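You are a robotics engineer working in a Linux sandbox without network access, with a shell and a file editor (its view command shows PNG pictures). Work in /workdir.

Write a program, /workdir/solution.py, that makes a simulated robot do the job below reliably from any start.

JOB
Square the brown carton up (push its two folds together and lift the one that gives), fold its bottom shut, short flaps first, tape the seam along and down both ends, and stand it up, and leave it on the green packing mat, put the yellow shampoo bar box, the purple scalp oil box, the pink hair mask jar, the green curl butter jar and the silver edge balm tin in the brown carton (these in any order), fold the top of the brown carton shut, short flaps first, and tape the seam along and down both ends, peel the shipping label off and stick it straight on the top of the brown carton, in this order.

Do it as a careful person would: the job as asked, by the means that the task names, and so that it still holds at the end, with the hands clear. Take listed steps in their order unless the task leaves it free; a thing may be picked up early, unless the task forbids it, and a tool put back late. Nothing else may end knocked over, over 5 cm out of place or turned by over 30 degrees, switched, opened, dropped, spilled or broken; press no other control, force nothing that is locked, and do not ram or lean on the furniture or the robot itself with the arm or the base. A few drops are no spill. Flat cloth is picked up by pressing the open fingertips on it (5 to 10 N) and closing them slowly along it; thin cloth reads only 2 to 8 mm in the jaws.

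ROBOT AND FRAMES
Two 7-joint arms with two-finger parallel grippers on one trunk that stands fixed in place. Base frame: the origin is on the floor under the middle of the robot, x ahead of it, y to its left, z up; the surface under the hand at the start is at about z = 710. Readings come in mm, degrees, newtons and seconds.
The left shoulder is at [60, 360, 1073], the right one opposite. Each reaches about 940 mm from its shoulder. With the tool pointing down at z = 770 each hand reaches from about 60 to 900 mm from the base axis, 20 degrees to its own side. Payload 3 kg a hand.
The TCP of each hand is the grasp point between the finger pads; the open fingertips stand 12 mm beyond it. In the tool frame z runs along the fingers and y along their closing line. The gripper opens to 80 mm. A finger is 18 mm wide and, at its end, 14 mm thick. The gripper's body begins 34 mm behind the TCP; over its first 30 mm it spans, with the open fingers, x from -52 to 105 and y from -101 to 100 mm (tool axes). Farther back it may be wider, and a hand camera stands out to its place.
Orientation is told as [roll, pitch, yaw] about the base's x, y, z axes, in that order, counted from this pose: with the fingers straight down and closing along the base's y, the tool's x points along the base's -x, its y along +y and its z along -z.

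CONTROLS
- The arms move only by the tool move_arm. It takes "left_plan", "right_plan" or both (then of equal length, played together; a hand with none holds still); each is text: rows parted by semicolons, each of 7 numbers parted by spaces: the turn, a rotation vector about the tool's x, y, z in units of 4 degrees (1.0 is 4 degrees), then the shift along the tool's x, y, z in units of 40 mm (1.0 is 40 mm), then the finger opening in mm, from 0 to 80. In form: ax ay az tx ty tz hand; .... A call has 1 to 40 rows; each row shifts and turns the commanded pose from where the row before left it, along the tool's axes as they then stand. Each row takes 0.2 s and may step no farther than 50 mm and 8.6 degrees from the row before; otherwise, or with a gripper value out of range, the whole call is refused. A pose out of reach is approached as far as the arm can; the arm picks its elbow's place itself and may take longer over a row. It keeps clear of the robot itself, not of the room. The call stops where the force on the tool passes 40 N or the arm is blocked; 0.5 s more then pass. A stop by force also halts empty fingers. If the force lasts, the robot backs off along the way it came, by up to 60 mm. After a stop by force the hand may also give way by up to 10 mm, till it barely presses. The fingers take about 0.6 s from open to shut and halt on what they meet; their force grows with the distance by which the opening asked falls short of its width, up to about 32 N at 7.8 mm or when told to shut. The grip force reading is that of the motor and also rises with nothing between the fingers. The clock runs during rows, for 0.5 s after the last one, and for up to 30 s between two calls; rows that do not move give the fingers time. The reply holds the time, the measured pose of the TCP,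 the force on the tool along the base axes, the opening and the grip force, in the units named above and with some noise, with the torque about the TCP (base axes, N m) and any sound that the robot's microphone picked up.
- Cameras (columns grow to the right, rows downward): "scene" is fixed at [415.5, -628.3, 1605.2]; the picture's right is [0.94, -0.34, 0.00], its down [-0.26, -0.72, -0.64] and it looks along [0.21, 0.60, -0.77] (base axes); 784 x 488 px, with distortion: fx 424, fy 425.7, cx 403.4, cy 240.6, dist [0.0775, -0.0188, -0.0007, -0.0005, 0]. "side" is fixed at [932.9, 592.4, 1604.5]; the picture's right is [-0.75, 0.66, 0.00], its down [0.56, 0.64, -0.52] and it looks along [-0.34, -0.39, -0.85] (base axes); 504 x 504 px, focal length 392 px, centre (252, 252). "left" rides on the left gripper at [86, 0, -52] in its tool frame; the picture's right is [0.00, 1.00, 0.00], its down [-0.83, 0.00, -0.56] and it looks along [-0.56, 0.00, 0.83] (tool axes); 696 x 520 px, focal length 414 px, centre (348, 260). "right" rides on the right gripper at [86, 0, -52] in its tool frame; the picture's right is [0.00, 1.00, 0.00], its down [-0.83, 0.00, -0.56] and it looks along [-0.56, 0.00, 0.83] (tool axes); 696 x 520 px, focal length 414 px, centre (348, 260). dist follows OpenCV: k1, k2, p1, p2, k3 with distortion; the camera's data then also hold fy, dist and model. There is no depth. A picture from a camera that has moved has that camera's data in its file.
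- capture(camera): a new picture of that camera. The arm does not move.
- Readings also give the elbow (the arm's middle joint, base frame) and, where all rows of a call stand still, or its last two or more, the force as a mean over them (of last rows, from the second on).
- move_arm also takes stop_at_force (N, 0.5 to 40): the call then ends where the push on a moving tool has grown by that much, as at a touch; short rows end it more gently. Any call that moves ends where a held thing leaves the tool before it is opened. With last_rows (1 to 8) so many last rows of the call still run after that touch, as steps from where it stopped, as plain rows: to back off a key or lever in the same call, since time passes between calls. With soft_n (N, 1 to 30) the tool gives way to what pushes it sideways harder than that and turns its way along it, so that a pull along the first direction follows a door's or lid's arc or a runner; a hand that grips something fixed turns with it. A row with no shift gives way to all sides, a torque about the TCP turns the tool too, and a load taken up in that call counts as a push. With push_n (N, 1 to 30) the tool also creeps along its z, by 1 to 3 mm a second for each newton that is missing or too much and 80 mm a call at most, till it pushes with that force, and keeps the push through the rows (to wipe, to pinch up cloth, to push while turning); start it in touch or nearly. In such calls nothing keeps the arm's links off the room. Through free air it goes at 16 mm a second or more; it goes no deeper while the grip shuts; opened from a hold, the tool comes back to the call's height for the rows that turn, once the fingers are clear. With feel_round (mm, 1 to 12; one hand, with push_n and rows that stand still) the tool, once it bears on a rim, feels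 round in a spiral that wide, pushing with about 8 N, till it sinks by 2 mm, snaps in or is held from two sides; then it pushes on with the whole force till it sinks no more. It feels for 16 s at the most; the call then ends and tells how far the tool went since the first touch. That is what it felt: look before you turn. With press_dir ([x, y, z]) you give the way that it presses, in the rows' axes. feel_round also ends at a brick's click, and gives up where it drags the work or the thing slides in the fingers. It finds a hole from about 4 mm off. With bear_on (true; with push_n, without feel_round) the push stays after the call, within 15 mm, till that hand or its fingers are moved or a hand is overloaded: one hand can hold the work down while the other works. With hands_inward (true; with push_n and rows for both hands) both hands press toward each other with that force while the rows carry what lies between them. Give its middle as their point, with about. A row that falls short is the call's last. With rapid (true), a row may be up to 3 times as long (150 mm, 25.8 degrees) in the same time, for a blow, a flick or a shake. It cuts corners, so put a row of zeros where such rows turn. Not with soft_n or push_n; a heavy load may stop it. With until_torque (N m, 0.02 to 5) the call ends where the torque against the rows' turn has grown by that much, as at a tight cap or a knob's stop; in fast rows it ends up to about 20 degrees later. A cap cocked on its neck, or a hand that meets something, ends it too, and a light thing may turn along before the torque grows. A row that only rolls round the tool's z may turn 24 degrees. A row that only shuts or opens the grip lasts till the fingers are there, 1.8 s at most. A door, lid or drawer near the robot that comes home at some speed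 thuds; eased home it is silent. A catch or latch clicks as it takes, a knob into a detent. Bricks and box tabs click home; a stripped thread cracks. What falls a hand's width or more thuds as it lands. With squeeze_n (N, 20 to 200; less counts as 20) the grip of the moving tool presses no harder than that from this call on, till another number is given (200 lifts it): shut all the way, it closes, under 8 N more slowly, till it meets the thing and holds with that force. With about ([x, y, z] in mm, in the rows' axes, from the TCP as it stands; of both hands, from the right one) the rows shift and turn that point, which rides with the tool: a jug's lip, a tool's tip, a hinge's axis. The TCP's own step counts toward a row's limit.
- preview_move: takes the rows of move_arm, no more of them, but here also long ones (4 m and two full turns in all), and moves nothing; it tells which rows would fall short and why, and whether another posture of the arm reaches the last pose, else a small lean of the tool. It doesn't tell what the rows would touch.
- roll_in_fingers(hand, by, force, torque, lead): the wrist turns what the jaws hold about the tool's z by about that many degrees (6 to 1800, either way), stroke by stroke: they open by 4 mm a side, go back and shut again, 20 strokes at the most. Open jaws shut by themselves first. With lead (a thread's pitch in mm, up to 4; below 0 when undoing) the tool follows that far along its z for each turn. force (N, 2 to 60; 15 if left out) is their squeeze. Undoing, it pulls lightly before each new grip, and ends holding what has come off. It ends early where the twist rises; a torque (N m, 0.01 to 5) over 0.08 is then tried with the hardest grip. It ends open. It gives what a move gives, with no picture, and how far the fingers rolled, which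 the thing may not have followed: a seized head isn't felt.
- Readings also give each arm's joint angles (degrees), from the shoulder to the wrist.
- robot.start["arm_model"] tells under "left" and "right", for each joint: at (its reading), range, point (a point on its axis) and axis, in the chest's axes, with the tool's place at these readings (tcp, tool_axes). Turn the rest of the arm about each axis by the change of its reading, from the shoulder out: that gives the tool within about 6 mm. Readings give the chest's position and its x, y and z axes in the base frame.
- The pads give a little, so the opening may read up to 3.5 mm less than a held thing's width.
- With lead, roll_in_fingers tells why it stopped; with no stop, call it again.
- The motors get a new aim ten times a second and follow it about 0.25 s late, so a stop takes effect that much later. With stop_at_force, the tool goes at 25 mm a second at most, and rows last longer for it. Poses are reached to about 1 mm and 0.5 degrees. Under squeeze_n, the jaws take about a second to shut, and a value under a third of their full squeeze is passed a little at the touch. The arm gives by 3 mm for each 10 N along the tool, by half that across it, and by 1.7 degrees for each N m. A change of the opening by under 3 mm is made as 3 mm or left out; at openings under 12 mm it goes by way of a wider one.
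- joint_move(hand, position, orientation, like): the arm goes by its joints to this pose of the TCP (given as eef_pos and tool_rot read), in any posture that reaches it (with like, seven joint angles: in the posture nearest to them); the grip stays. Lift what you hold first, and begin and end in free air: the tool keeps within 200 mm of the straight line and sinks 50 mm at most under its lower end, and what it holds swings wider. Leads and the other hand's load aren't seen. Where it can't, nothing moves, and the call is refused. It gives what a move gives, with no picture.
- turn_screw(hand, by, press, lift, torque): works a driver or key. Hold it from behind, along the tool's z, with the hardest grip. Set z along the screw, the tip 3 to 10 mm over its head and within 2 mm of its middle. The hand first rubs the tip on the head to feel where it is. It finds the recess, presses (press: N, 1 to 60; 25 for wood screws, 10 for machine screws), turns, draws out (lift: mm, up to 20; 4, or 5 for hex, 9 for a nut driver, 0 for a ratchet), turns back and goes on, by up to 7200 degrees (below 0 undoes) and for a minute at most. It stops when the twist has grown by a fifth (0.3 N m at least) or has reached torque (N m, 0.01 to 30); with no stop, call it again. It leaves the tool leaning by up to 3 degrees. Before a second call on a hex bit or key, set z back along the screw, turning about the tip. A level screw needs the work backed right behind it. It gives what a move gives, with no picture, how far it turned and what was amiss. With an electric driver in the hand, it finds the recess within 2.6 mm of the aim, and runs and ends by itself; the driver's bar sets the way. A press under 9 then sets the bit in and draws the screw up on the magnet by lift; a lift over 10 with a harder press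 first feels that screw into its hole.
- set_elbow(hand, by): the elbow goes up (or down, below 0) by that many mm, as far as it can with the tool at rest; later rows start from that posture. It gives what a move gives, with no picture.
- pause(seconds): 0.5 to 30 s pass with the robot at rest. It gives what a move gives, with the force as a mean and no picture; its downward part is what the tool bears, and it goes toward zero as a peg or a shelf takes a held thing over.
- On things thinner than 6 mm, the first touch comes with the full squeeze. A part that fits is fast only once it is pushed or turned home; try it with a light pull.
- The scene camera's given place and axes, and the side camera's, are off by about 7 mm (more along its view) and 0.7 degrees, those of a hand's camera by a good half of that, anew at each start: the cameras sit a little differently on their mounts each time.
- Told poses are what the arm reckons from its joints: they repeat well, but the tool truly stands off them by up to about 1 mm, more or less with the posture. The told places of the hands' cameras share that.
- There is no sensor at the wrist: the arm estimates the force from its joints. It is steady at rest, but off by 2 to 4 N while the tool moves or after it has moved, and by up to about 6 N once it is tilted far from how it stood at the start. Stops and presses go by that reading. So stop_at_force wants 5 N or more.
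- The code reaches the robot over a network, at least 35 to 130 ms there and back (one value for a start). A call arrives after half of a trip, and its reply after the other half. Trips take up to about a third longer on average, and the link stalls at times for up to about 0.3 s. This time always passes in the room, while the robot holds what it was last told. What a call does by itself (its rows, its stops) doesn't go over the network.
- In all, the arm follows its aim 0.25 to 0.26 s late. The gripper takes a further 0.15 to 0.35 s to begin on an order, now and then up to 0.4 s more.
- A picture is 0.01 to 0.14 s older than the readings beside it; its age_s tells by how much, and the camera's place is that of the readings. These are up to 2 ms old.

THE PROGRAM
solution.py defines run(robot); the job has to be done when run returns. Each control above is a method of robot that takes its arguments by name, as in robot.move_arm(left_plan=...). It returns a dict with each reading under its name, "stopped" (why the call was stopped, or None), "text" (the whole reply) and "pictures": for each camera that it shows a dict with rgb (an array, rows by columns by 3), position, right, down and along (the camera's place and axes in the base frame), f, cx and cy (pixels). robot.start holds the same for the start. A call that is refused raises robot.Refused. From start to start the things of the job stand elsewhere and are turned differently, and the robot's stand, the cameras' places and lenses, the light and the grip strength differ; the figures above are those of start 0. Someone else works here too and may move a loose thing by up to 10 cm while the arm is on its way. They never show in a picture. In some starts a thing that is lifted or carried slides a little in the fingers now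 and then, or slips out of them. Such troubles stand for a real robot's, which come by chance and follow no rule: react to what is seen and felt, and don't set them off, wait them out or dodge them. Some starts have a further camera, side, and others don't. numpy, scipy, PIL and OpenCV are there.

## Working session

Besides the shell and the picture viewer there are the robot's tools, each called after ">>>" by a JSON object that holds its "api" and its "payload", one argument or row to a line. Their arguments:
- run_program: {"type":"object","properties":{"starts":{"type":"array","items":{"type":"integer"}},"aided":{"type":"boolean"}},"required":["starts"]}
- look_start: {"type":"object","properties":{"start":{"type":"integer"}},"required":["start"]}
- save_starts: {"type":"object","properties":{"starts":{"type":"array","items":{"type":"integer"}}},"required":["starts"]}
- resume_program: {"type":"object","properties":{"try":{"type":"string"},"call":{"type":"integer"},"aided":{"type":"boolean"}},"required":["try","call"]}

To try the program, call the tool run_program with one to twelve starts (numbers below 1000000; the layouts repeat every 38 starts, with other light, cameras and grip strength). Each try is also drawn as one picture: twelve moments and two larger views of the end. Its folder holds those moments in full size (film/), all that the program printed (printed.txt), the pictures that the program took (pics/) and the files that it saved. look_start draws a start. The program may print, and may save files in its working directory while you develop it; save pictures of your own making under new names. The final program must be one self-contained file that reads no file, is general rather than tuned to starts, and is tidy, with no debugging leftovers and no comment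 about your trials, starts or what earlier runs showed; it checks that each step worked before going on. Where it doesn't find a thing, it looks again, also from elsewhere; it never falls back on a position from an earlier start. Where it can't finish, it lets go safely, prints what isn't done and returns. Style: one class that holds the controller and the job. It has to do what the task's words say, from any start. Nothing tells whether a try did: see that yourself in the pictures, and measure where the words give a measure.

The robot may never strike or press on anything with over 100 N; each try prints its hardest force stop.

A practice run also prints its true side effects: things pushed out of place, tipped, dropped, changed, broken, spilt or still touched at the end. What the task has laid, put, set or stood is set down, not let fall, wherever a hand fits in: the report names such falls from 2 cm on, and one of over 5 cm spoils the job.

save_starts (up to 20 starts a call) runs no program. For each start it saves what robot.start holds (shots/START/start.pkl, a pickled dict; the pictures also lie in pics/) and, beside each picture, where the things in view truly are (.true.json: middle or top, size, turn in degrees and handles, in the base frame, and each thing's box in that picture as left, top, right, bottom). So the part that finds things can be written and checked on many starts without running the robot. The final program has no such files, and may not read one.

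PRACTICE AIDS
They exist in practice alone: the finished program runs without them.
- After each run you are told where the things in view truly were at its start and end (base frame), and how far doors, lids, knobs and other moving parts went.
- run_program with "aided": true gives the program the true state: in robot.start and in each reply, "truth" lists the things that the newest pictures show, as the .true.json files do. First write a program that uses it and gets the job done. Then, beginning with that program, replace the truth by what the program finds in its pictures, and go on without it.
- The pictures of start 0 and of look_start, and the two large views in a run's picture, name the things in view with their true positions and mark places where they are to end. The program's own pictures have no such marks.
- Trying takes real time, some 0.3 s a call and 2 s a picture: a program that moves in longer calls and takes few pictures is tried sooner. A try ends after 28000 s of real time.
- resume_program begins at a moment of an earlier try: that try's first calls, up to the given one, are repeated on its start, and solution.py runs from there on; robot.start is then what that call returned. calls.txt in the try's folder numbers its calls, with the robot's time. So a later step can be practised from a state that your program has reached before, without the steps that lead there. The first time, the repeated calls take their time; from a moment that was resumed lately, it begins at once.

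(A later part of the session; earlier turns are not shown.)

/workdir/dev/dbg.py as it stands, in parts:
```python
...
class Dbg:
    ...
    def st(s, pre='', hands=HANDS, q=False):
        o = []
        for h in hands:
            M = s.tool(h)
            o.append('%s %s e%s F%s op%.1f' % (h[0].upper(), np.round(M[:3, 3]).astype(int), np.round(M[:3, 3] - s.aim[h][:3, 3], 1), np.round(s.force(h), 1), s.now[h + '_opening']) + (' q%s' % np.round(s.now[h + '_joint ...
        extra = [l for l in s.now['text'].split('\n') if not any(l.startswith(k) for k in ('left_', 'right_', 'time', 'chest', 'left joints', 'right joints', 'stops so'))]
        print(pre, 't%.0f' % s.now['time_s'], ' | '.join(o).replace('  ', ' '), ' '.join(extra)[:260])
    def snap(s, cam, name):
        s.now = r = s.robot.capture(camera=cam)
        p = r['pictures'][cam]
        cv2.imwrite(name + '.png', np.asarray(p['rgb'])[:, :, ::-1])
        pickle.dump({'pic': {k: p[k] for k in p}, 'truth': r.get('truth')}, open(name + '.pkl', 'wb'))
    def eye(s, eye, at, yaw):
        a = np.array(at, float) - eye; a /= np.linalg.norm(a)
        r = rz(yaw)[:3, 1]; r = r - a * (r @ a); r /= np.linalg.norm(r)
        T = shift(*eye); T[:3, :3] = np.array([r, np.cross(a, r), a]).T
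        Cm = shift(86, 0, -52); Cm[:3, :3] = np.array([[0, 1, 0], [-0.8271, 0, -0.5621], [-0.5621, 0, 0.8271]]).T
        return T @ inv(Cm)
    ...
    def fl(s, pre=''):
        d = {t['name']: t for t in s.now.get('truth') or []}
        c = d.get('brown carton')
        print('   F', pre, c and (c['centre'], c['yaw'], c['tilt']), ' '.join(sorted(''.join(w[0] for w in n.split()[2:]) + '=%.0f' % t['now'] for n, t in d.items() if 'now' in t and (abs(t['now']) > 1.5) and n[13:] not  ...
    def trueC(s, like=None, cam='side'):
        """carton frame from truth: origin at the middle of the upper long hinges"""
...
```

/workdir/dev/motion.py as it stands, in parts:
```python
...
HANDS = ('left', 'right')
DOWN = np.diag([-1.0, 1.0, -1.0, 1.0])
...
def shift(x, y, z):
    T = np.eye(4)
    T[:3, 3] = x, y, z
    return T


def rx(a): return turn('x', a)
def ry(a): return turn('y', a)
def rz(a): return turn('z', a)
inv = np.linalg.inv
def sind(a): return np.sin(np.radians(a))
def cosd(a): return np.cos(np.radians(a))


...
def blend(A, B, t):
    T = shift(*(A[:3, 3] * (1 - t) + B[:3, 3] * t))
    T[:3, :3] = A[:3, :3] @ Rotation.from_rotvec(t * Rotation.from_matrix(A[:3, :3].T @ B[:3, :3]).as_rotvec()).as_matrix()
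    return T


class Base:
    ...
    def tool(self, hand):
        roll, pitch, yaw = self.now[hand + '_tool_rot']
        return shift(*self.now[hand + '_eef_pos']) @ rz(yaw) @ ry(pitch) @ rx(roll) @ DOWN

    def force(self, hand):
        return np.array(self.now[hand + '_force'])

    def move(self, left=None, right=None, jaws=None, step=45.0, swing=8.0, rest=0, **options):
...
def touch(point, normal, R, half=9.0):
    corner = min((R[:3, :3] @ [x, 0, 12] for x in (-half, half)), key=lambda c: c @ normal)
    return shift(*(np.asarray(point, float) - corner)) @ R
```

View /workdir/runs/043_start0/l0.png

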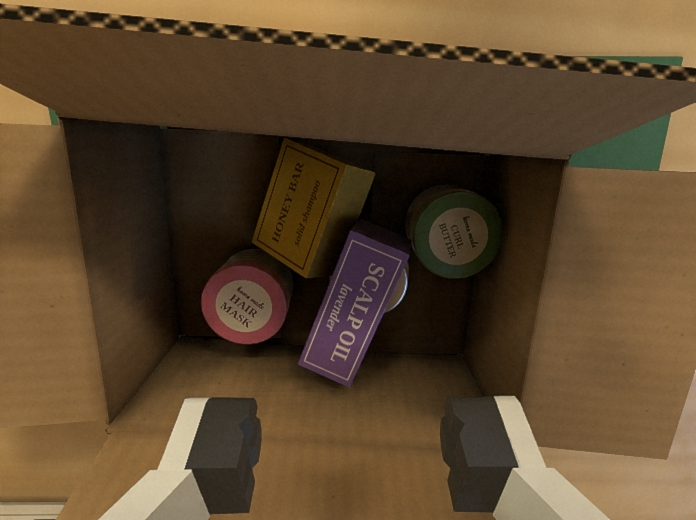

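```bash
cd /workdir; grep -n capture runs/043_start0/calls.txt | tail -8; cat > dev/e37.py <<'E'
class X(Base, Dbg): pass
def run(robot):
    b = X(robot)
    b.jaws = {'left': 40, 'right': 40}
    for v, u, sigma, tau in ((22, 0, 0, 0), (22, 10, 8, 0), (8, 45, 15, 12), (22, -58, -18, 0)):
        F = b.trueC(90) @ rz(-90); F[2, 3] = 0
        P = lambda z: F @ shift(v, u, z) @ rx(sigma) @ ry(tau) @ DOWN
        b.move([P(970), P(880)], jaws={'left': 50}); print(v, u, sigma, tau); b.fl()
        for z in (850, 835, 820, 805, 795, 785, 778, 772, 766, 760, 754):
            b.move(P(z), step=8, rest=1)
            d = {t['name']: t for t in b.now['truth']}; c = d['brown carton']
            print('  ', z, np.round(b.force('left'), 1), np.round(b.tool('left')[2, 3] - z, 1), c['centre'], c['yaw'], c['tilt'], [d[n]['now'] for n in d if 'top flap' in n])
            if b.force('left')[2] > 8: break
        b.move([P(830), P(970), shift(600, 280, 980) @ DOWN], step=25)
E
cat dev/motion.py dev/dbg.py dev/e37.py > solution.py
```

```text
234:234 362.7 s capture
247:247 394.4 s capture
257:257 416.3 s capture
267:267 436.0 s capture
277:277 458.0 s capture
287:287 478.9 s capture
297:297 499.9 s capture
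299:299 501.8 s capture
```

>>> {"api": "resume_program", "payload": {
  "try": "043_start0",
  "call": 247,
  "aided": true
}}

```text
start 0: the program ran to its end; ended at 468 s after 50 calls; force stops 0; side effects: none; picture: runs/044_start0/film.png
truly, at the start (base frame, mm): brown carton middle [675.0, 123.0, 714.0], turned -85.0 degrees; green packing mat top [660.0, 55.0, 712.0], turned -90.0 degrees; yellow shampoo bar box middle [687.0, 489.0, 725.0], turned -23.0 degrees; brown carton inside top [631.0, 119.0, 790.0], turned -85.0 degrees; purple scalp oil box middle [729.0, 384.0, 727.0], turned -65.0 degrees; pink hair mask jar middle [592.0, 341.0, 731.0], turned 34.0 degrees; green curl butter jar middle [403.0, 332.0, 731.0], turned 111.0 degrees; silver edge balm tin middle [920.0, 211.0, 724.0], turned 70.0 degrees; shipping label middle [706.0, -417.0, 785.0], turned -95.0 degrees; brown carton back bottom flap middle [600.0, -34.0, 723.0], turned to 0.0 degrees (shut 90.0, open 0.0); brown carton right bottom flap middle [607.0, -64.0, 716.0], turned to -0.0 degrees (shut 90.0, open 0.0); brown carton back wall middle [689.0, -26.0, 723.0], turned to 178.0 degrees (shut 90.0, open 0.0); brown carton front bottom flap middle [586.0, 115.0, 714.0], turned to 0.0 degrees (shut 90.0, open 0.0); brown carton right wall middle [692.0, -56.0, 716.0], turned to 2.0 degrees (shut 90.0, open 0.0); brown carton left bottom flap middle [588.0, 146.0, 720.0], turned to 0.0 degrees (shut 90.0, open 0.0); red tape gun middle [620.0, -250.0, 739.0], turned 0.0 degrees
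truly, at the end (base frame, mm): brown carton middle [554.0, 45.0, 764.0], turned 89.0 degrees; green packing mat top [660.0, 55.0, 712.0], turned -90.0 degrees; yellow shampoo bar box middle [687.0, 489.0, 725.0], turned -23.0 degrees; brown carton inside top [630.0, 43.0, 720.0], turned 89.0 degrees; purple scalp oil box middle [729.0, 384.0, 727.0], turned -65.0 degrees; pink hair mask jar middle [582.0, 354.0, 731.0], turned 51.0 degrees; green curl butter jar middle [403.0, 332.0, 731.0], turned 111.0 degrees; silver edge balm tin middle [920.0, 211.0, 724.0], turned 70.0 degrees; shipping label middle [706.0, -417.0, 785.0], turned -95.0 degrees; brown carton right top flap middle [632.0, 191.0, 816.0], turned to -83.2 degrees (shut 90.0, open 0.0); brown carton right wall middle [633.0, 153.0, 764.0], turned to 87.5 degrees (shut 90.0, open 0.0); brown carton front top flap middle [543.0, 45.0, 852.0], turned to -16.2 degrees (shut 90.0, open 0.0); brown carton back top flap middle [713.0, 47.0, 853.0], turned to -8.6 degrees (shut 90.0, open 0.0); red tape gun middle [620.0, -250.0, 739.0], turned 0.0 degrees; brown carton right bottom flap middle [634.0, 115.0, 717.0], turned to 89.7 degrees (shut 90.0, open 0.0); brown carton left top flap middle [629.0, -98.0, 817.0], turned to -81.0 degrees (shut 90.0, open 0.0)
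truly, parts that move: brown carton back bottom flap turns from 90 (shut) to 0 (open) degrees: 0 at the start, 0 to 90 on the way, 90 at the end; brown carton right bottom flap turns from 90 (shut) to 0 (open) degrees: -0 at the start, -0 to 89.7 on the way, 89.7 at the end; brown carton back wall turns from 90 (shut) to 0 (open) degrees: 178 at the start, 92.5 to 178 on the way, 92.5 at the end; brown carton front bottom flap turns from 90 (shut) to 0 (open) degrees: 0 at the start, 0 to 90 on the way, 90 at the end; brown carton right wall turns from 90 (shut) to 0 (open) degrees: 2 at the start, 2 to 87.5 on the way, 87.5 at the end; brown carton left bottom flap turns from 90 (shut) to 0 (open) degrees: 0 at the start, 0 to 89.7 on the way, 89.7 at the end; brown carton left top flap turns from 90 (shut) to 0 (open) degrees: -81.4 at the start, -81.4 to -81 on the way, -81 at the end; brown carton right top flap turns from 90 (shut) to 0 (open) degrees: -83.7 at the start, -83.7 to -83.2 on the way, -83.2 at the end
 [0.6 2.4 5. ] 2.2 [561.0, 42.0, 764.0] 90.0 90 [-8.6]
   766 [-1.1  2.2  8.9] 3.6 [561.0, 42.0, 764.0] 90.0 90 [-8.6]
   C [636.8  44.  764. ] 90.0 87.5
22 10 8 0
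   F  ([560.0, 44.0, 764.0], 90.0, 90) btf=-9 ftf=-16 ltf=-81 rtf=-83 rw=88
   850 [0.9 0.9 1.7] -0.4 [560.0, 44.0, 764.0] 90.0 90 [-8.6, -16.2, -83.4]
   835 [-0.9  1.4  1.1] -0.9 [560.0, 44.0, 764.0] 90.0 90 [-8.6, -16.2]
   820 [-0.1  0.9  1. ] -0.6 [560.0, 44.0, 764.0] 90.0 90 [-8.6, -16.2]
   805 [0.5 0.8 1.2] 0.1 [560.0, 44.0, 764.0] 90.0 90 [-8.6]
   795 [-0.1  0.6  2.2] -0.7 [560.0, 44.0, 764.0] 90.0 90 [-8.6]
   785 [0.6 0.1 0.6] -1.1 [559.0, 44.0, 764.0] 90.0 90 [-8.6]
   778 [0.5 0.7 3.1] 0.2 [559.0, 43.0, 764.0] 90.0 90 [-8.6]
   772 [-0.7 -0.4  5.4] 1.2 [559.0, 43.0, 764.0] 90.0 90 [-8.6]
   766 [-2.4  1.5 13.3] 5.5 [559.0, 43.0, 764.0] 90.0 90 [-8.6]
   C [634.8  45.  764. ] 90.0 87.5
8 45 15 12
   F  ([558.0, 45.0, 764.0], 90.0, 90) bbf=90 btf=-9 ftf=-16 rbf=90 rtf=-83 rw=88
   850 [0.  1.9 0.3] -0.6 [558.0, 45.0, 764.0] 90.0 90 [-8.6, -16.2, -83.3]
   835 [1.5 0.5 1.4] -0.2 [558.0, 45.0, 764.0] 90.0 90 [-8.6, -83.3, -16.2]
   820 [0.1 0.3 0.9] -0.7 [558.0, 45.0, 764.0] 90.0 90 [-8.6, -83.3, -16.2]
   805 [1.2 1.3 1.6] -0.7 [558.0, 45.0, 764.0] 90.0 90 [-8.6, -83.3]
   795 [0.4 1.3 0.3] -0.7 [558.0, 45.0, 764.0] 90.0 90 [-8.6, -83.3]
   785 [2.  0.3 0.3] -0.5 [558.0, 45.0, 764.0] 90.0 90 [-83.3, -8.6]
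   778 [1.7 1.5 0.3] -0.7 [558.0, 45.0, 764.0] 90.0 90 [-83.3, -8.6]
   772 [0.5 1.1 1.2] -0.4 [558.0, 45.0, 764.0] 90.0 90 [-83.3, -8.6]
   766 [0.3 0.9 1. ] -0.4 [558.0, 45.0, 764.0] 90.0 90 [-83.3, -8.6]
   760 [1.2 1.8 5.6] 2.6 [558.0, 45.0, 764.0] 90.0 90 [-83.3]
   754 [-0.6  4.2 15.7] 7.3 [558.0, 45.0, 764.0] 90.0 90 [-83.3]
   C [632.7  43.7 764. ] 89.0 87.5
22 -58 -18 0
   F  ([556.0, 45.0, 764.0], 89.0, 90) bbf=90 btf=-9 ftf=-16 lbf=90 ltf=-81
   850 [0.9 1.1 0.4] -0.9 [556.0, 45.0, 764.0] 89.0 90 [-8.6, -81.1, -16.3]
   835 [1.2 2.3 1.1] -0.8 [556.0, 45.0, 764.0] 89.0 90 [-81.1, -8.6, -16.3]
   820 [1.4 1.5 1.8] -0.6 [556.0, 45.0, 764.0] 89.0 90 [-81.1, -8.6, -16.3]
   805 [1.5 1.5 1.1] -0.4 [556.0, 45.0, 764.0] 89.0 90 [-81.1, -8.6]
   795 [2.  0.4 1.5] -1.0 [556.0, 45.0, 764.0] 89.0 90 [-81.1, -8.6]
   785 [2.3 1.5 3. ] -0.4 [555.0, 45.0, 764.0] 89.0 89 [-81.0, -8.6]
   778 [3.2 1.4 5.1] 0.2 [555.0, 45.0, 764.0] 89.0 90 [-81.0, -8.6]
   772 [2.9 1.4 7.7] 2.2 [555.0, 45.0, 764.0] 89.0 90 [-81.0, -8.6]
   766 [ 1.1  1.8 11.9] 4.7 [555.0, 45.0, 764.0] 89.0 90 [-81.0, -8.6]
```

```bash
cd /workdir; cut -c1-200 runs/044_start0/printed.txt | head -24
```

```text
   C [638.8  42.  764. ] 90.0 87.5
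22 0 0 0
   F  ([562.0, 42.0, 764.0], 90.0, 90) btf=-9 ftf=-15 ltf=-81 rtf=-84 rw=88
   850 [0.9 0.6 1.1] -0.2 [562.0, 42.0, 764.0] 90.0 90 [-8.6, -15.0, -81.3]
   835 [-0.1  0.3  0.6] -0.7 [562.0, 42.0, 764.0] 90.0 90 [-8.6, -15.0]
   820 [-0.2  1.4  1.1] -0.3 [562.0, 42.0, 764.0] 90.0 90 [-8.6, -15.0]
   805 [1.1 1.2 1.7] -1.0 [562.0, 42.0, 764.0] 90.0 90 [-8.6]
   795 [0.7 1.2 0.7] -0.5 [562.0, 42.0, 764.0] 90.0 90 [-8.6]
   785 [1.6 2.2 1.9] -0.9 [561.0, 42.0, 764.0] 90.0 90 [-8.6]
   778 [1.7 2.1 2.2] 0.1 [561.0, 42.0, 764.0] 90.0 90 [-8.6]
   772 [0.6 2.4 5. ] 2.2 [561.0, 42.0, 764.0] 90.0 90 [-8.6]
   766 [-1.1  2.2  8.9] 3.6 [561.0, 42.0, 764.0] 90.0 90 [-8.6]
   C [636.8  44.  764. ] 90.0 87.5
22 10 8 0
   F  ([560.0, 44.0, 764.0], 90.0, 90) btf=-9 ftf=-16 ltf=-81 rtf=-83 rw=88
   850 [0.9 0.9 1.7] -0.4 [560.0, 44.0, 764.0] 90.0 90 [-8.6, -16.2, -83.4]
   835 [-0.9  1.4  1.1] -0.9 [560.0, 44.0, 764.0] 90.0 90 [-8.6, -16.2]
   820 [-0.1  0.9  1. ] -0.6 [560.0, 44.0, 764.0] 90.0 90 [-8.6, -16.2]
   805 [0.5 0.8 1.2] 0.1 [560.0, 44.0, 764.0] 90.0 90 [-8.6]
   795 [-0.1  0.6  2.2] -0.7 [560.0, 44.0, 764.0] 90.0 90 [-8.6]
   785 [0.6 0.1 0.6] -1.1 [559.0, 44.0, 764.0] 90.0 90 [-8.6]
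   778 [0.5 0.7 3.1] 0.2 [559.0, 43.0, 764.0] 90.0 90 [-8.6]
   772 [-0.7 -0.4  5.4] 1.2 [559.0, 43.0, 764.0] 90.0 90 [-8.6]
   766 [-2.4  1.5 13.3] 5.5 [559.0, 43.0, 764.0] 90.0 90 [-8.6]
```

```bash
cd /workdir
cat > dev/e38.py <<'E'
class X(Base, Dbg): pass
def run(robot):
    b = X(robot)
    b.jaws = {'left': 40, 'right': 40}
    def show():
        b.now = robot.capture(camera='side')
        F = b.trueC(90, None) @ rz(-90); F[2, 3] = 0
        print([(t['name'].split()[0], np.round((inv(F) @ np.r_[t['centre'], 1])[:3]).tolist(), t['tilt']) for t in b.now['truth'] if t['name'].split()[0] in ('pink', 'green', 'yellow', 'purple', 'silver') and 'mat' not in t['name'] and t['centre'][1] < 170]); b.fl()
        return F
    def load(x, y, top, yaw, lean, u, sigma, low, width):
        T = shift(x, y, top) @ rz(yaw) @ ry(lean) @ DOWN
        b.move([shift(600, 330, 980) @ rz(yaw / 2) @ DOWN, shift(-60 * (x > 800), 0, 200) @ T], jaws={'left': 80}); b.fl('way')
        b.move(shift(0, 0, 40) @ T); b.move(T, step=20); b.fl('at')
        b.move(jaws={'left': 0}); b.move(shift(-60 * (x > 800), 0, 230) @ T, rest=1); b.st('held', ['left'], q=True)
        b.move(shift(600, 300, 980) @ rz(yaw / 2) @ DOWN); F = show()
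        P = lambda z, v=7: F @ shift(v, u, z) @ rx(sigma) @ ry(13) @ DOWN
        b.move([P(970), P(860)])
        b.move(P(low + 35), step=15); b.st('+35', ['left']); b.fl()
        b.move(P(low), step=5, stop_at_force=6); b.st('low', ['left']); b.fl()
        b.move(jaws={'left': width + 8}, rest=1); b.move([P(830), P(970)], step=25)
    load(920, 211, 738, -190, 30, -58, -15, 762, 50)
    load(687, 489, 740, -23, 13, 58, 15, 762, 50)
    load(582, 354, 752, 0, 13, -3, -3, 762, 52)
    load(729, 384, 744, -65, 13, -56, -10, 775, 34)
    load(403, 332, 752, 0, 13, 56, 8, 785, 52)
    b.move(b.eye([560, 45, 1000], [640, 45, 730], 0)); b.snap('left', 'l0'); b.move(shift(600, 300, 980) @ DOWN); show()
E
cat dev/motion.py dev/dbg.py dev/e38.py > solution.py
```

```text
(no output)
```

>>> {"api": "resume_program", "payload": {
  "try": "043_start0",
  "call": 247,
  "aided": true
}}

```text
start 0: the program ran to its end; ended at 512 s after 64 calls; force stops 0; side effects: none; picture: runs/045_start0/film.png
truly, at the start (base frame, mm): brown carton middle [675.0, 123.0, 714.0], turned -85.0 degrees; green packing mat top [660.0, 55.0, 712.0], turned -90.0 degrees; yellow shampoo bar box middle [687.0, 489.0, 725.0], turned -23.0 degrees; brown carton inside top [631.0, 119.0, 790.0], turned -85.0 degrees; purple scalp oil box middle [729.0, 384.0, 727.0], turned -65.0 degrees; pink hair mask jar middle [592.0, 341.0, 731.0], turned 34.0 degrees; green curl butter jar middle [403.0, 332.0, 731.0], turned 111.0 degrees; silver edge balm tin middle [920.0, 211.0, 724.0], turned 70.0 degrees; shipping label middle [706.0, -417.0, 785.0], turned -95.0 degrees; brown carton back bottom flap middle [600.0, -34.0, 723.0], turned to 0.0 degrees (shut 90.0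, open 0.0); brown carton right bottom flap middle [607.0, -64.0, 716.0], turned to -0.0 degrees (shut 90.0, open 0.0); brown carton back wall middle [689.0, -26.0, 723.0], turned to 178.0 degrees (shut 90.0, open 0.0); brown carton front bottom flap middle [586.0, 115.0, 714.0], turned to 0.0 degrees (shut 90.0, open 0.0); brown carton right wall middle [692.0, -56.0, 716.0], turned to 2.0 degrees (shut 90.0, open 0.0); brown carton left bottom flap middle [588.0, 146.0, 720.0], turned to 0.0 degrees (shut 90.0, open 0.0); red tape gun middle [620.0, -250.0, 739.0], turned 0.0 degrees
truly, at the end (base frame, mm): brown carton middle [568.0, 32.0, 764.0], turned 82.0 degrees; green packing mat top [660.0, 55.0, 712.0], turned -90.0 degrees; yellow shampoo bar box middle [660.0, 85.0, 734.0], turned -8.0 degrees; brown carton inside top [644.0, 21.0, 720.0], turned 82.0 degrees; purple scalp oil box middle [644.0, -39.0, 764.0], turned -8.0 degrees; pink hair mask jar middle [651.0, 17.0, 738.0], turned 43.0 degrees; green curl butter jar middle [660.0, 80.0, 770.0], turned 104.0 degrees; silver edge balm tin middle [649.0, -44.0, 733.0], turned -102.0 degrees; shipping label middle [706.0, -417.0, 785.0], turned -95.0 degrees; brown carton right top flap middle [663.0, 168.0, 816.0], turned to -83.1 degrees (shut 90.0, open 0.0); brown carton right wall middle [660.0, 130.0, 764.0], turned to 87.5 degrees (shut 90.0, open 0.0); brown carton front top flap middle [558.0, 33.0, 852.0], turned to -15.0 degrees (shut 90.0, open 0.0); brown carton left top flap middle [626.0, -119.0, 817.0], turned to -80.9 degrees (shut 90.0, open 0.0); red tape gun middle [620.0, -250.0, 739.0], turned 0.0 degrees; brown carton back top flap middle [726.0, 16.0, 853.0], turned to -8.1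 degrees (shut 90.0, open 0.0); brown carton right bottom flap middle [656.0, 92.0, 717.0], turned to 89.7 degrees (shut 90.0, open 0.0)
truly, parts that move: brown carton back bottom flap turns from 90 (shut) to 0 (open) degrees: 0 at the start, 0 to 90 on the way, 90 at the end; brown carton right bottom flap turns from 90 (shut) to 0 (open) degrees: -0 at the start, -0 to 89.7 on the way, 89.7 at the end; brown carton back wall turns from 90 (shut) to 0 (open) degrees: 178 at the start, 92.5 to 178 on the way, 92.5 at the end; brown carton front bottom flap turns from 90 (shut) to 0 (open) degrees: 0 at the start, 0 to 90 on the way, 90 at the end; brown carton right wall turns from 90 (shut) to 0 (open) degrees: 2 at the start, 2 to 87.5 on the way, 87.5 at the end; brown carton left bottom flap turns from 90 (shut) to 0 (open) degrees: 0 at the start, 0 to 89.7 on the way, 89.7 at the end; brown carton right top flap turns from 90 (shut) to 0 (open) degrees: -83.5 at the start, -83.5 to -83.1 on the way, -83.1 at the end; brown carton front top flap turns from 90 (shut) to 0 (open) degrees: -15 at the start, -15 to -15 on the way, -15 at the end
, 33.0, 764.0], 82.0, 90) bbf=90 btf=-8 fbf=90 ftf=-15 lbf=90
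low t461 L [649 18 768] e[0. 0. 0.] F[ 1.6 0.6 -1. ] op50.4 stopped in row 7 (left hand): the force on the tool changed by as much as was asked; the commanded pose now lies on the row's line, as far along as the tool got
   F  ([568.0, 32.0, 764.0], 82.0, 90) bbf=90 fbf=90 lbf=90 rbf=90 rw=88
   F way ([568.0, 32.0, 764.0], 82.0, 90) ltf=-81 rbf=90 rtf=-83 rw=88
   F at ([568.0, 32.0, 764.0], 82.0, 90) ltf=-81 rbf=90 rtf=-83 rw=88
held t474 L [728 385 974] e[-0.8 0.6 -0.1] F[-0.1 -0.3 -0.2] op33.6 q[ 10 30 -11 91 -6 66 -62] 
   C [644.   21.3 764. ] 82.0 87.5
[('yellow', [7.0, 65.0, 734.0], 0), ('pink', [8.0, -3.0, 738.0], 4), ('silver', [15.0, -63.0, 733.0], 0)]
   F  ([568.0, 32.0, 764.0], 82.0, 90) btf=-8 ftf=-15 ltf=-81 rbf=90 rtf=-83 rw=88
+35 t481 L [645 -35 810] e[1.5 0.3 0.4] F[ 1.  0.6 -0.7] op33.6 
   F  ([568.0, 32.0, 764.0], 82.0, 90) bbf=90 btf=-8 ftf=-15 lbf=90 ltf=-81
low t483 L [644 -34 783] e[0. 0. 0.] F[1.5 1.1 1.9] op33.6 stopped in row 7 (left hand): the force on the tool changed by as much as was asked; the commanded pose now lies on the row's line, as far along as the tool got
   F  ([568.0, 32.0, 764.0], 82.0, 90) bbf=90 btf=-8 fbf=90 lbf=90 ltf=-81
   F way ([568.0, 32.0, 764.0], 82.0, 90) ftf=-15 ltf=-81 rtf=-83 rw=88
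   F at ([568.0, 32.0, 764.0], 82.0, 90) ftf=-15 ltf=-81 rbf=90 rtf=-83 rw=88
held t496 L [403 332 982] e[-0.2 -0.1 -0.2] F[ 1.9 0.8 -1. ] op50.4 q[ 17 -21 -13 153 -4 62  7] 
   C [644.   21.3 764. ] 82.0 87.5
[('yellow', [7.0, 65.0, 734.0], 0), ('purple', [8.0, -60.0, 764.0], 0), ('pink', [8.0, -3.0, 738.0], 4), ('silver', [14.0, -64.0, 733.0], 0)]
   F  ([568.0, 32.0, 764.0], 82.0, 90) btf=-8 ftf=-15 ltf=-81 rbf=90 rtf=-83 rw=88
+35 t503 L [659 76 819] e[ 0.4 -0.3 -0.8] F[1.9 1.3 0.9] op50.4 
   F  ([568.0, 32.0, 764.0], 82.0, 90) bbf=90 btf=-8 ftf=-15 rbf=90 rtf=-83 rw=88
low t506 L [660 76 793] e[0. 0. 0.] F[1.2 1. 1.5] op50.4 stopped in row 7 (left hand): the force on the tool changed by as much as was asked; the commanded pose now lies on the row's line, as far along as the tool got
   F  ([568.0, 32.0, 764.0], 82.0, 90) bbf=90 btf=-8 fbf=90 rbf=90 rtf=-83 rw=88
   C [644.   21.3 764. ] 82.0 87.5
[('yellow', [7.0, 65.0, 734.0], 0), ('purple', [8.0, -60.0, 764.0], 0), ('pink', [8.0, -3.0, 738.0], 4), ('green', [8.0, 60.0, 770.0], 0), ('silver', [14.0, -64.0, 733.0], 0)]
   F  ([568.0, 32.0, 764.0], 82.0, 90) btf=-8 ftf=-15 ltf=-81 rbf=90 rtf=-83 rw=88
```

```bash
cd /workdir; cut -c1-170 runs/045_start0/printed.txt | head -36; tail -2 runs/045_start0/calls.txt
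```

```text
   F way ([562.0, 42.0, 764.0], 90.0, 90) btf=-9 ltf=-81 rbf=90 rtf=-84 rw=88
   F at ([567.0, 34.0, 764.0], 83.0, 90) btf=-8 ltf=-81 rbf=90 rtf=-83 rw=88
held t407 L [860 212 968] e[ 0.  0.5 -0.1] F[-0.4 2.4 0.4] op47.9 q[  2  42  11  83 -15  26 -171] 
   C [643.2  24.6 764. ] 83.0 87.5
[]
   F  ([567.0, 34.0, 764.0], 83.0, 90) btf=-8 ftf=-15 ltf=-81 rbf=90 rtf=-83 rw=88
+35 t416 L [643 -33 796] e[-0.3 1. -0.6] F[1.3 0.1 0.4] op47.9 
   F  ([567.0, 34.0, 764.0], 83.0, 90) bbf=90 btf=-8 fbf=90 lbf=90 ltf=-81
low t418 L [643 -32 769] e[0. 0. 0.] F[0.8 0.7 0.3] op47.9 stopped in row 7 (left hand): the force on the tool changed by as much as was asked; the commanded pose now lie
   F  ([568.0, 34.0, 764.0], 82.0, 90) bbf=90 btf=-8 fbf=90 lbf=90 ltf=-81
   F way ([568.0, 33.0, 764.0], 82.0, 90) ftf=-15 ltf=-81 rtf=-83
   F at ([568.0, 33.0, 764.0], 82.0, 90) ltf=-81 rtf=-83 rw=88
held t433 L [688 490 970] e[0.7 0.6 0. ] F[ 1.6 0.4 -0.3] op49.6 q[ 6 30 -20 92  2 70 -36] 
   C [644.   22.3 764. ] 82.0 87.5
[('silver', [15.0, -63.0, 733.0], 0)]
   F  ([568.0, 33.0, 764.0], 82.0, 90) btf=-8 ftf=-15 ltf=-81 rbf=90 rtf=-83 rw=88
+35 t439 L [660 78 797] e[ 0.6 -0.5 0.2] F[-0.3 1.6 -0.4] op49.6 
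   F  ([568.0, 33.0, 764.0], 82.0, 90) bbf=90 btf=-8 fbf=90 rbf=90 rtf=-83 rw=88
low t441 L [660 79 767] e[0. 0. 0.] F[1.5 1.4 0.5] op49.6 stopped in row 7 (left hand): the force on the tool changed by as much as was asked; the commanded pose now lies
   F  ([568.0, 33.0, 764.0], 82.0, 90) bbf=90 btf=-8 fbf=90 rbf=90 rtf=-83 rw=88
   F way ([568.0, 33.0, 764.0], 82.0, 90) ftf=-15 ltf=-81 rbf=90 rtf=-83 rw=88
   F at ([568.0, 33.0, 764.0], 82.0, 90) fbf=90 ftf=-15 ltf=-81 rbf=90 rtf=-83 rw=88
held t454 L [582 354 982] e[ 0.5 -0.3 0.1] F[ 0.7 1.1 -2. ] op50.4 q[ 17  9 -17 119  3 66 -2] 
   C [644.   22.3 764. ] 82.0 87.5
[('yellow', [7.0, 65.0, 734.0], 0), ('silver', [15.0, -63.0, 733.0], 0)]
   F  ([568.0, 33.0, 764.0], 82.0, 90) btf=-8 ftf=-15 ltf=-81 rbf=90 rtf=-83 rw=88
+35 t459 L [650 18 797] e[-0.7 -0.7 0.3] F[ 2.1 0.8 -0.7] op50.4 
   F  ([568.0, 33.0, 764.0], 82.0, 90) bbf=90 btf=-8 fbf=90 ftf=-15 lbf=90
low t461 L [649 18 768] e[0. 0. 0.] F[ 1.6 0.6 -1. ] op50.4 stopped in row 7 (left hand): the force on the tool changed by as much as was asked; the commanded pose now li
   F  ([568.0, 32.0, 764.0], 82.0, 90) bbf=90 fbf=90 lbf=90 rbf=90 rw=88
   F way ([568.0, 32.0, 764.0], 82.0, 90) ltf=-81 rbf=90 rtf=-83 rw=88
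   F at ([568.0, 32.0, 764.0], 82.0, 90) ltf=-81 rbf=90 rtf=-83 rw=88
held t474 L [728 385 974] e[-0.8 0.6 -0.1] F[-0.1 -0.3 -0.2] op33.6 q[ 10 30 -11 91 -6 66 -62] 
   C [644.   21.3 764. ] 82.0 87.5
[('yellow', [7.0, 65.0, 734.0], 0), ('pink', [8.0, -3.0, 738.0], 4), ('silver', [15.0, -63.0, 733.0], 0)]
   F  ([568.0, 32.0, 764.0], 82.0, 90) btf=-8 ftf=-15 ltf=-81 rbf=90 rtf=-83 rw=88
310 512.2 s move_arm
311 512.3 s capture
```

```bash
cd /workdir
cat > dev/e39.py <<'E'
class X(Base, Dbg): pass
def run(robot):
    b = X(robot)
    b.jaws = {'left': 60, 'right': 40}
    C = shift(644, 21.3, 817) @ rz(82)
    def face(S, side, half, a, r, tilt, gap=0, x=0):
        n = np.array([0, cosd(a), sind(a)])
        p = np.array([x, half - r * sind(a), r * cosd(a)]) + (3.5 + gap) * n
        return S @ rz(0 if side > 0 else 180) @ touch(p, n, rx(-tilt) @ rz(-90) @ DOWN)
    S = C @ rz(-90) @ shift(0, 0, -4)
    lift = lambda s, a, **k: face(S, s, 105, a, 60, np.interp(a, [-60, 20], [45, 25]), **k)
    out = lambda s, T, y, z: S @ shift(0, s * y, z) @ inv(S) @ T
    b.move(*[out(s, lift(s, -92, gap=4), 45, 170) for s in (1, -1)], jaws={'left': 80, 'right': 80}); b.st('above', q=True)
    b.move(*[[out(s, lift(s, -92, gap=4), 45, 0), lift(s, -92, gap=4)] for s in (1, -1)], step=25); b.st('under', q=True); b.snap('side', 's0'); b.fl()
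    for angles in ([-80, -65], [-50], [-35], [-15], [0], [15, 30]):
        b.move(*[[lift(s, a) for a in angles] for s in (1, -1)], step=10); b.st('a%d' % angles[-1]); b.fl()
    b.now = robot.pause(seconds=3)
    b.move(*[[lift(s, 10), lift(s, -10), lift(s, -20, gap=10), out(s, lift(s, -20, gap=10), 20, 90)] for s in (1, -1)], step=20); b.st('off'); b.fl()
    C = b.trueC(90); S = C @ rz(-90) @ shift(0, 0, -4); b.fl()
    def spush(side, a, r=42, gap=0):
        u = 105 - r * sind(a) + (3.5 + gap) * cosd(a); z = r * cosd(a) + (3.5 + gap) * sind(a)
        corner = 54 if a < 85 else 42
        return S @ shift(0, side * u, z) @ rx(-side * 5) @ shift(0, side * corner, 12) @ DOWN
    b.move(*[shift(0, 0, 100) @ spush(s, -15, gap=15) for s in (1, -1)]); b.move(*[spush(s, -15, gap=15) for s in (1, -1)], step=25)
    def sarc(angles, **k):
        b.move([spush(1, a, **k) for a in angles], [spush(-1, a, **k) for a in angles], step=12); b.st('a%d' % angles[-1]); b.fl()
    sarc([0, 15, 30]); sarc([50, 70, 84, 90]); sarc([100]); sarc([108]); b.now = robot.pause(seconds=4); sarc([100, 84, 70, 50, 30])
    b.move(*[shift(0, 0, 110) @ b.aim[h] for h in HANDS], jaws={'left': 56, 'right': 56})
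    C = b.trueC(90)
    def pinch(C, z=62): return C @ shift(55, -80, z) @ rz(180) @ DOWN, C @ shift(-55, 80, z) @ DOWN
    b.move(*pinch(C, 130))
    b.move(*pinch(C), step=25); b.move(jaws={'left': 0, 'right': 0}); b.st('pinched'); b.fl()
    path = [blend(C, shift(628, 42, 817) @ rz(179.9), t) for t in np.linspace(0, 1, 13)[1:]]
    b.move([pinch(c)[0] for c in path], [pinch(c)[1] for c in path]); b.st('turned'); b.fl()
    b.move(jaws={'left': 50, 'right': 50}); b.move(*pinch(path[-1], 130)); C = b.trueC(180); b.fl(); S = C @ rz(180)
    push = lambda s, a, gap=0: face(S, s, 75, a, 62 - a / 8, 25, gap, -35)
    def hold(z): return S @ shift(0, 33, z) @ rx(-12) @ shift(0, 0, 12) @ rz(-90) @ DOWN
    b.move(hold(110), shift(0, 0, 70) @ push(-1, -15, gap=15), jaws={'left': 80, 'right': 80}); b.st('above')
    b.move(hold(50), push(-1, -15, gap=15)); b.move(hold(-13), step=12); b.st('shorts'); b.fl()
    def arc(side, angles, **k):
        h = HANDS[side < 0]
        ok = b.move(**{h: [push(side, a, **k) for a in angles]}, step=12); b.st('a%d' % angles[-1]); b.fl()
        assert ok or not b.now['stopped']
    arc(-1, [-10, 0, 10]); arc(-1, [20, 30]); arc(-1, [45, 60]); arc(-1, [75, 85]); arc(-1, [92, 98]); b.snap('side', 's1')
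    b.move([hold(30), hold(110), shift(0, 0, 70) @ push(1, -15, gap=15), push(1, -15, gap=15)]); b.st('left out'); b.fl()
    arc(1, [-10, 0, 10, 20, 30]); arc(1, [45, 60]); arc(1, [75, 85]); arc(1, [92, 98]); b.snap('side', 's2')
    b.now = robot.pause(seconds=4); b.st('held'); b.fl()
    b.move(*[[push(s, a) for a in (90, 75, 60, 45)] + [shift(0, 0, 60) @ push(s, 40)] for s in (1, -1)], step=15); b.snap('side', 's3'); b.fl(); b.trueC(180, None)
    print([(t['name'].split()[0], t['centre'], t['tilt']) for t in b.now['truth'] if t['name'].split()[0] in ('pink', 'green', 'yellow', 'purple', 'silver')])
E
cat dev/motion.py dev/dbg.py dev/e39.py > solution.py
```

```text
(no output)
```

>>> {"api": "resume_program", "payload": {
  "try": "045_start0",
  "call": 311,
  "aided": true
}}

```text
start 0: the program crashed; ended at 594 s after 47 calls; force stops 0; side effects: none; picture: runs/046_start0/film.png
truly, at the start (base frame, mm): brown carton middle [675.0, 123.0, 714.0], turned -85.0 degrees; green packing mat top [660.0, 55.0, 712.0], turned -90.0 degrees; yellow shampoo bar box middle [687.0, 489.0, 725.0], turned -23.0 degrees; brown carton inside top [631.0, 119.0, 790.0], turned -85.0 degrees; purple scalp oil box middle [729.0, 384.0, 727.0], turned -65.0 degrees; pink hair mask jar middle [592.0, 341.0, 731.0], turned 34.0 degrees; green curl butter jar middle [403.0, 332.0, 731.0], turned 111.0 degrees; silver edge balm tin middle [920.0, 211.0, 724.0], turned 70.0 degrees; shipping label middle [706.0, -417.0, 785.0], turned -95.0 degrees; brown carton back bottom flap middle [600.0, -34.0, 723.0], turned to 0.0 degrees (shut 90.0, open 0.0); brown carton right bottom flap middle [607.0, -64.0, 716.0], turned to -0.0 degrees (shut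 90.0, open 0.0); brown carton back wall middle [689.0, -26.0, 723.0], turned to 178.0 degrees (shut 90.0, open 0.0); brown carton front bottom flap middle [586.0, 115.0, 714.0], turned to 0.0 degrees (shut 90.0, open 0.0); brown carton right wall middle [692.0, -56.0, 716.0], turned to 2.0 degrees (shut 90.0, open 0.0); brown carton left bottom flap middle [588.0, 146.0, 720.0], turned to 0.0 degrees (shut 90.0, open 0.0); red tape gun middle [620.0, -250.0, 739.0], turned 0.0 degrees
truly, at the end (base frame, mm): brown carton middle [612.0, -31.0, 764.0], turned -180.0 degrees; green packing mat top [660.0, 55.0, 712.0], turned -90.0 degrees; yellow shampoo bar box middle [545.0, 52.0, 734.0], turned 90.0 degrees; brown carton inside top [612.0, 45.0, 720.0], turned -180.0 degrees; purple scalp oil box middle [671.0, 55.0, 764.0], turned 90.0 degrees; pink hair mask jar middle [613.0, 53.0, 736.0], turned 140.0 degrees; silver edge balm tin middle [675.0, 61.0, 733.0], turned -4.0 degrees; shipping label middle [706.0, -417.0, 785.0], turned -95.0 degrees; brown carton back top flap middle [605.0, 92.0, 839.0], turned to 51.2 degrees (shut 90.0, open 0.0); brown carton front top flap middle [612.0, -1.0, 838.0], turned to 52.8 degrees (shut 90.0, open 0.0); brown carton left top flap middle [677.0, 44.0, 812.0], turned to 88.7 degrees (shut 90.0, open 0.0); brown carton right top flap middle [540.0, 47.0, 812.0], turned to 88.7 degrees (shut 90.0, open 0.0); brown carton back wall middle [605.0, 122.0, 764.0], turned to 92.5 degrees (shut 90.0, open 0.0); brown carton left wall middle [715.0, 46.0, 764.0], turned to 87.5 degrees (shut 90.0, open 0.0); brown carton right wall middle [501.0, 45.0, 764.0], turned to 87.5 degrees (shut 90.0, open 0.0); brown carton back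 bottom flap middle [605.0, 84.0, 714.0], turned to 90.0 degrees (shut 90.0, open 0.0)
truly, parts that move: brown carton back bottom flap turns from 90 (shut) to 0 (open) degrees: 0 at the start, 0 to 90 on the way, 90 at the end; brown carton right bottom flap turns from 90 (shut) to 0 (open) degrees: -0 at the start, -0 to 89.7 on the way, 89.7 at the end; brown carton back wall turns from 90 (shut) to 0 (open) degrees: 178 at the start, 92.5 to 178 on the way, 92.5 at the end; brown carton front bottom flap turns from 90 (shut) to 0 (open) degrees: 0 at the start, 0 to 90 on the way, 90 at the end; brown carton right wall turns from 90 (shut) to 0 (open) degrees: 2 at the start, 2 to 87.5 on the way, 87.5 at the end; brown carton left bottom flap turns from 90 (shut) to 0 (open) degrees: 0 at the start, 0 to 89.7 on the way, 89.7 at the end; brown carton right top flap turns from 90 (shut) to 0 (open) degrees: -83.5 at the start, -83.5 to 103.1 on the way, 88.7 at the end; brown carton front top flap turns from 90 (shut) to 0 (open) degrees: -15 at the start, -15.2 to 90.3 on the way, 52.8 at the end
) bbf=90 btf=-6 ftf=23 ltf=107 rtf=82
a60 t576 L [631 76 815] e[2.9 0.9 0.9] F[3.9 2.4 4.5] op79.0 | R [662 -3 857] e[-0.1 -0.  4.3] F[-1.1 -1.6 7. ] op79.8 
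   F  ([614.0, -34.0, 764.0], -179.0, 90) bbf=90 btf=-6 ftf=52 ltf=109 rtf=85
a85 t578 L [631 78 814] e[2.8 2.4 0.1] F[2.8 5.3 2.4] op79.2 | R [663 16 840] e[ 0.5 -2.9 2.2] F[-0.7 -3.7 4.4] op79.8 
   F  ([612.0, -31.0, 764.0], 180.0, 90) bbf=90 btf=-6 ftf=78 ltf=110 rtf=88
a98 t579 L [631 78 815] e[2.8 2.1 0.2] F[2.7 4.8 2.7] op79.2 | R [663 16 831] e[ 0.6 -0.8 4.4] F[ 0.9 -0.7 6.6] op79.8 
   F  ([612.0, -31.0, 764.0], 180.0, 90) bbf=90 btf=-6 ftf=90 ltf=110 rtf=90
left out t581 L [595 163 880] e[ 0.4 -0.1 0.1] F[1.1 1.1 1.1] op80.1 | R [662 17 831] e[-0.2 -0.6 4.1] F[-3.5 -2.8 8.3] op79.8 
   F  ([612.0, -31.0, 764.0], -180.0, 90) btf=-6 fbf=90 ftf=90 lbf=90 ltf=90 rtf=90
a30 t583 L [596 105 876] e[1.9 2.3 0.6] F[1.3 7.7 3.4] op79.8 | R [662 16 831] e[-0.2 -0.8 4.1] F[-1.4 -1.  7.5] op79.8 
   F  ([612.0, -31.0, 764.0], -180.0, 90) btf=32 fbf=90 ftf=90 lbf=90 ltf=90 rtf=90
a60 t584 L [596 84 855] e[2.4 0.7 1.5] F[2.4 2.5 6.9] op80.1 | R [662 16 831] e[-0.2 -0.7 4.2] F[-1.3 -1.  7.5] op79.8 
   F  ([612.0, -31.0, 764.0], -180.0, 90) btf=60 fbf=90 ftf=90 lbf=90 ltf=90 rtf=90
a85 t586 L [595 63 839] e[2.2 1.3 1.1] F[2. 3.8 4.6] op79.8 | R [662 16 831] e[-0. -1. 4.] F[-1.5 -1.2 7.3] op79.8 
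   F  ([612.0, -31.0, 764.0], -180.0, 90) btf=82 ftf=90 lbf=90 ltf=90 rtf=90 rw=88
a98 t587 L [595 62 831] e[ 2.2 -0.6 4.2] F[ 1.1 -0.6 12.9] op79.8 | R [662 16 831] e[-0. -0.9 4. ] F[-0.7 -1.  6.9] op79.8 
   F  ([612.0, -31.0, 764.0], -180.0, 90) btf=90 ftf=90 lbf=90 ltf=90 rtf=90 rw=88
held t592 L [595 62 831] e[ 2.2 -0.6 4.2] F[ 1.1 -0.7 12.9] op79.8 | R [662 16 831] e[-0. -0.9 4. ] F[-0.8 -1.  6.9] op79.8 
   F  ([612.0, -31.0, 764.0], -180.0, 90) btf=90 ftf=90 lbf=90 ltf=90 rtf=90 rw=88
   F  ([612.0, -31.0, 764.0], -180.0, 90) bbf=90 btf=51 ftf=53 ltf=89 rtf=89 rw=88
   C [608.5  45.5 764. ] -180.0 87.5
Traceback (most recent call last):
  File "solution.py", line 199, in run
    print([(t['name'].split()[0], t['centre'], t['tilt']) for t in b.now['truth'] if t['name'].split()[0] in ('pink', 'green', 'yellow', 'purple', 'silver')])
                                  ~^^^^^^^^^^
KeyError: 'centre'
```

```bash
cd /workdir; cut -c1-170 runs/046_start0/printed.txt | head -36; tail -1 runs/046_start0/calls.txt
```

```text
above t516 L [676 243 976] e[ 0.3 -0.6 1. ] F[0.9 1.4 0.3] op79.5 q[  0  24  0 104  49  69 -124] | R [ 613 -201 975] e[ 0.4 -0. -0.2] F[-1.3 -1.  0.2] op80.1 q[ 17  10 -1
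under t518 L [670 198 805] e[ 1.5 -0.6 -0.3] F[2.3 1.3 0.8] op79.5 q[  2  41  3 103  56  55 -134] | R [ 619 -157 804] e[-0.2 -0.7 -1. ] F[-0.6 -1.1 -1.7] op80.1 q[ 18  33
   F  ([568.0, 32.0, 764.0], 82.0, 90) lbf=90 ltf=-81 rbf=90 rtf=-77 rw=88
a-65 t520 L [670 195 838] e[ 1.4 -0.2 0.5] F[ 1.9 1.2 -0.8] op79.5 | R [ 619 -154 837] e[-0.4 -0.9 -0.4] F[-0.1 -1. -0.7] op80.1 
   F  ([568.0, 32.0, 764.0], 82.0, 90) lbf=90 ltf=-61 rbf=90 rtf=-57 rw=88
a-50 t521 L [669 188 852] e[1.3 0.4 0.1] F[ 1.  2.2 -1.4] op79.5 | R [ 620 -146 851] e[-0.1 -0.7 -0.9] F[-1.6 0.5 -0.4] op80.1 
   F  ([568.0, 32.0, 764.0], 81.0, 90) lbf=90 ltf=-49 rbf=90 rtf=-46 rw=88
a-35 t522 L [667 176 864] e[ 1.3 -0.4 0. ] F[2.3 2.8 0.2] op79.5 | R [ 622 -135 864] e[-0.6 -0.6 0.3] F[-0.7 -1.4 -1.8] op80.1 
   F  ([568.0, 34.0, 764.0], 80.0, 90) lbf=90 ltf=-36 rbf=90 rtf=-32 rw=88
a-15 t523 L [664 158 875] e[ 1.2 -0. -0.2] F[2.1 4.6 0.5] op79.5 | R [ 625 -117 875] e[ 0.1 -1.4 -0.4] F[-1.3 -2.2 -0.7] op80.1 
   F  ([568.0, 34.0, 764.0], 80.0, 90) btf=-8 ftf=-15 ltf=-18 rbf=90 rtf=-13 rw=88
a0 t524 L [662 142 879] e[1.1 0.1 0.2] F[1.8 3.2 0.9] op79.5 | R [ 627 -101 879] e[-0.3 -0.9 0.1] F[-0.8 -2.1 -1.1] op80.1 
   F  ([568.0, 34.0, 764.0], 80.0, 90) btf=-8 ftf=-15 ltf=-3 rbf=90 rw=88
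a30 t526 L [658 112 874] e[1.1 0. 0.1] F[2.1 2.9 2.2] op79.5 | R [631 -70 874] e[ 0. -1.1 0.4] F[ 0.4 0. -0.3] op79.8 
   F  ([567.0, 34.0, 764.0], 80.0, 90) btf=-8 ftf=-15 ltf=26 rbf=90 rtf=30 rw=88
off t533 L [669 192 959] e[ 0.8 0.1 -0.3] F[1. 1.5 0.6] op79.5 | R [ 620 -150 958] e[ 0.1 -0.9 -1.1] F[ 0.4 -0.6 0.1] op80.1 
   F  ([568.0, 34.0, 764.0], 80.0, 90) btf=-8 ftf=-15 ltf=4 rtf=8 rw=88
   C [643.6  20.7 764. ] 80.0 87.5
   F  ([568.0, 34.0, 764.0], 80.0, 90) btf=-8 ftf=-15 ltf=4 rbf=90 rtf=8 rw=88
a30 t539 L [670 161 856] e[ 1.3 0.2 -0.3] F[1.4 4. 1.2] op79.2 | R [ 619 -120 855] e[-0.2 -1. -0.7] F[-1.1 -0.2 0.3] op79.8 
   F  ([567.0, 33.0, 764.0], 80.0, 90) btf=-8 ftf=-15 lbf=90 ltf=26 rbf=90 rtf=33 rw=88
a90 t541 L [664 126 824] e[2.2 1.5 1.8] F[2.2 6. 5.5] op79.2 | R [625 -86 823] e[-0.2 -2.5 0.6] F[-1.8 -5.6 3.1] op79.8 
   F  ([567.0, 33.0, 764.0], 80.0, 90) btf=-8 lbf=90 ltf=86 rbf=90 rtf=86 rw=88
a100 t542 L [664 126 817] e[2.2 1.2 1.9] F[1.4 4.4 6.6] op79.5 | R [625 -86 817] e[ 0. -2.4 2.2] F[-1.7 -4.1 6.7] op79.8 
   F  ([567.0, 34.0, 764.0], 80.0, 90) btf=-8 lbf=90 ltf=95 rbf=90 rtf=95 rw=88
a108 t542 L [664 127 811] e[2. 0.8 1.9] F[1.3 3.5 7.9] op79.5 | R [626 -86 811] e[ 0.6 -1.6 2. ] F[-1.2 -3.6 5.6] op79.8 
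   F  ([567.0, 33.0, 764.0], 80.0, 90) btf=-8 lbf=90 ltf=105 rbf=90 rtf=103 rw=88
a30 t549 L [669 160 856] e[ 1.1 0. -0.4] F[ 2. -0.7 1.1] op79.5 | R [ 619 -120 855] e[ 0.1 -0.9 -0.7] F[ 1. -1. -2.2] op80.1 
   F  ([566.0, 34.0, 764.0], 80.0, 90) btf=-8 ftf=-15 lbf=90 ltf=47 rbf=90 rtf=44 rw=88
   C [642.5  23.5 764. ] 80.0 87.5
pinched t558 L [732 64 876] e[ 0.7 0.3 -0.6] F[-2.1 0.  1.9] op3.1 | R [555 -18 876] e[ 0.8 -1. -0.8] F[ 3.3 0.6 -2.6] op3.4 
   F  ([568.0, 34.0, 764.0], 80.0, 90) bbf=90 btf=-2 ftf=-3 ltf=47 rtf=47 rw=88
turned t564 L [574 121 877] e[ 1.2 -1.4 -2. ] F[-0.8 -1.2 -1.3] op3.4 | R [682 -38 878] e[-0.7 0.1 -1.2] F[ 1.3 2.4 -3.6] op3.1 
   F  ([630.0, -36.0, 766.0], 179.0, 90) bbf=90 ftf=-2 ltf=47 rtf=47 rw=88
   C [627.5  40.  764.5] 179.0 87.5
   F  ([630.0, -37.0, 765.0], 179.0, 90) btf=-6 ftf=-9 ltf=47 rtf=44 rw=88
358 594.4 s capture
```

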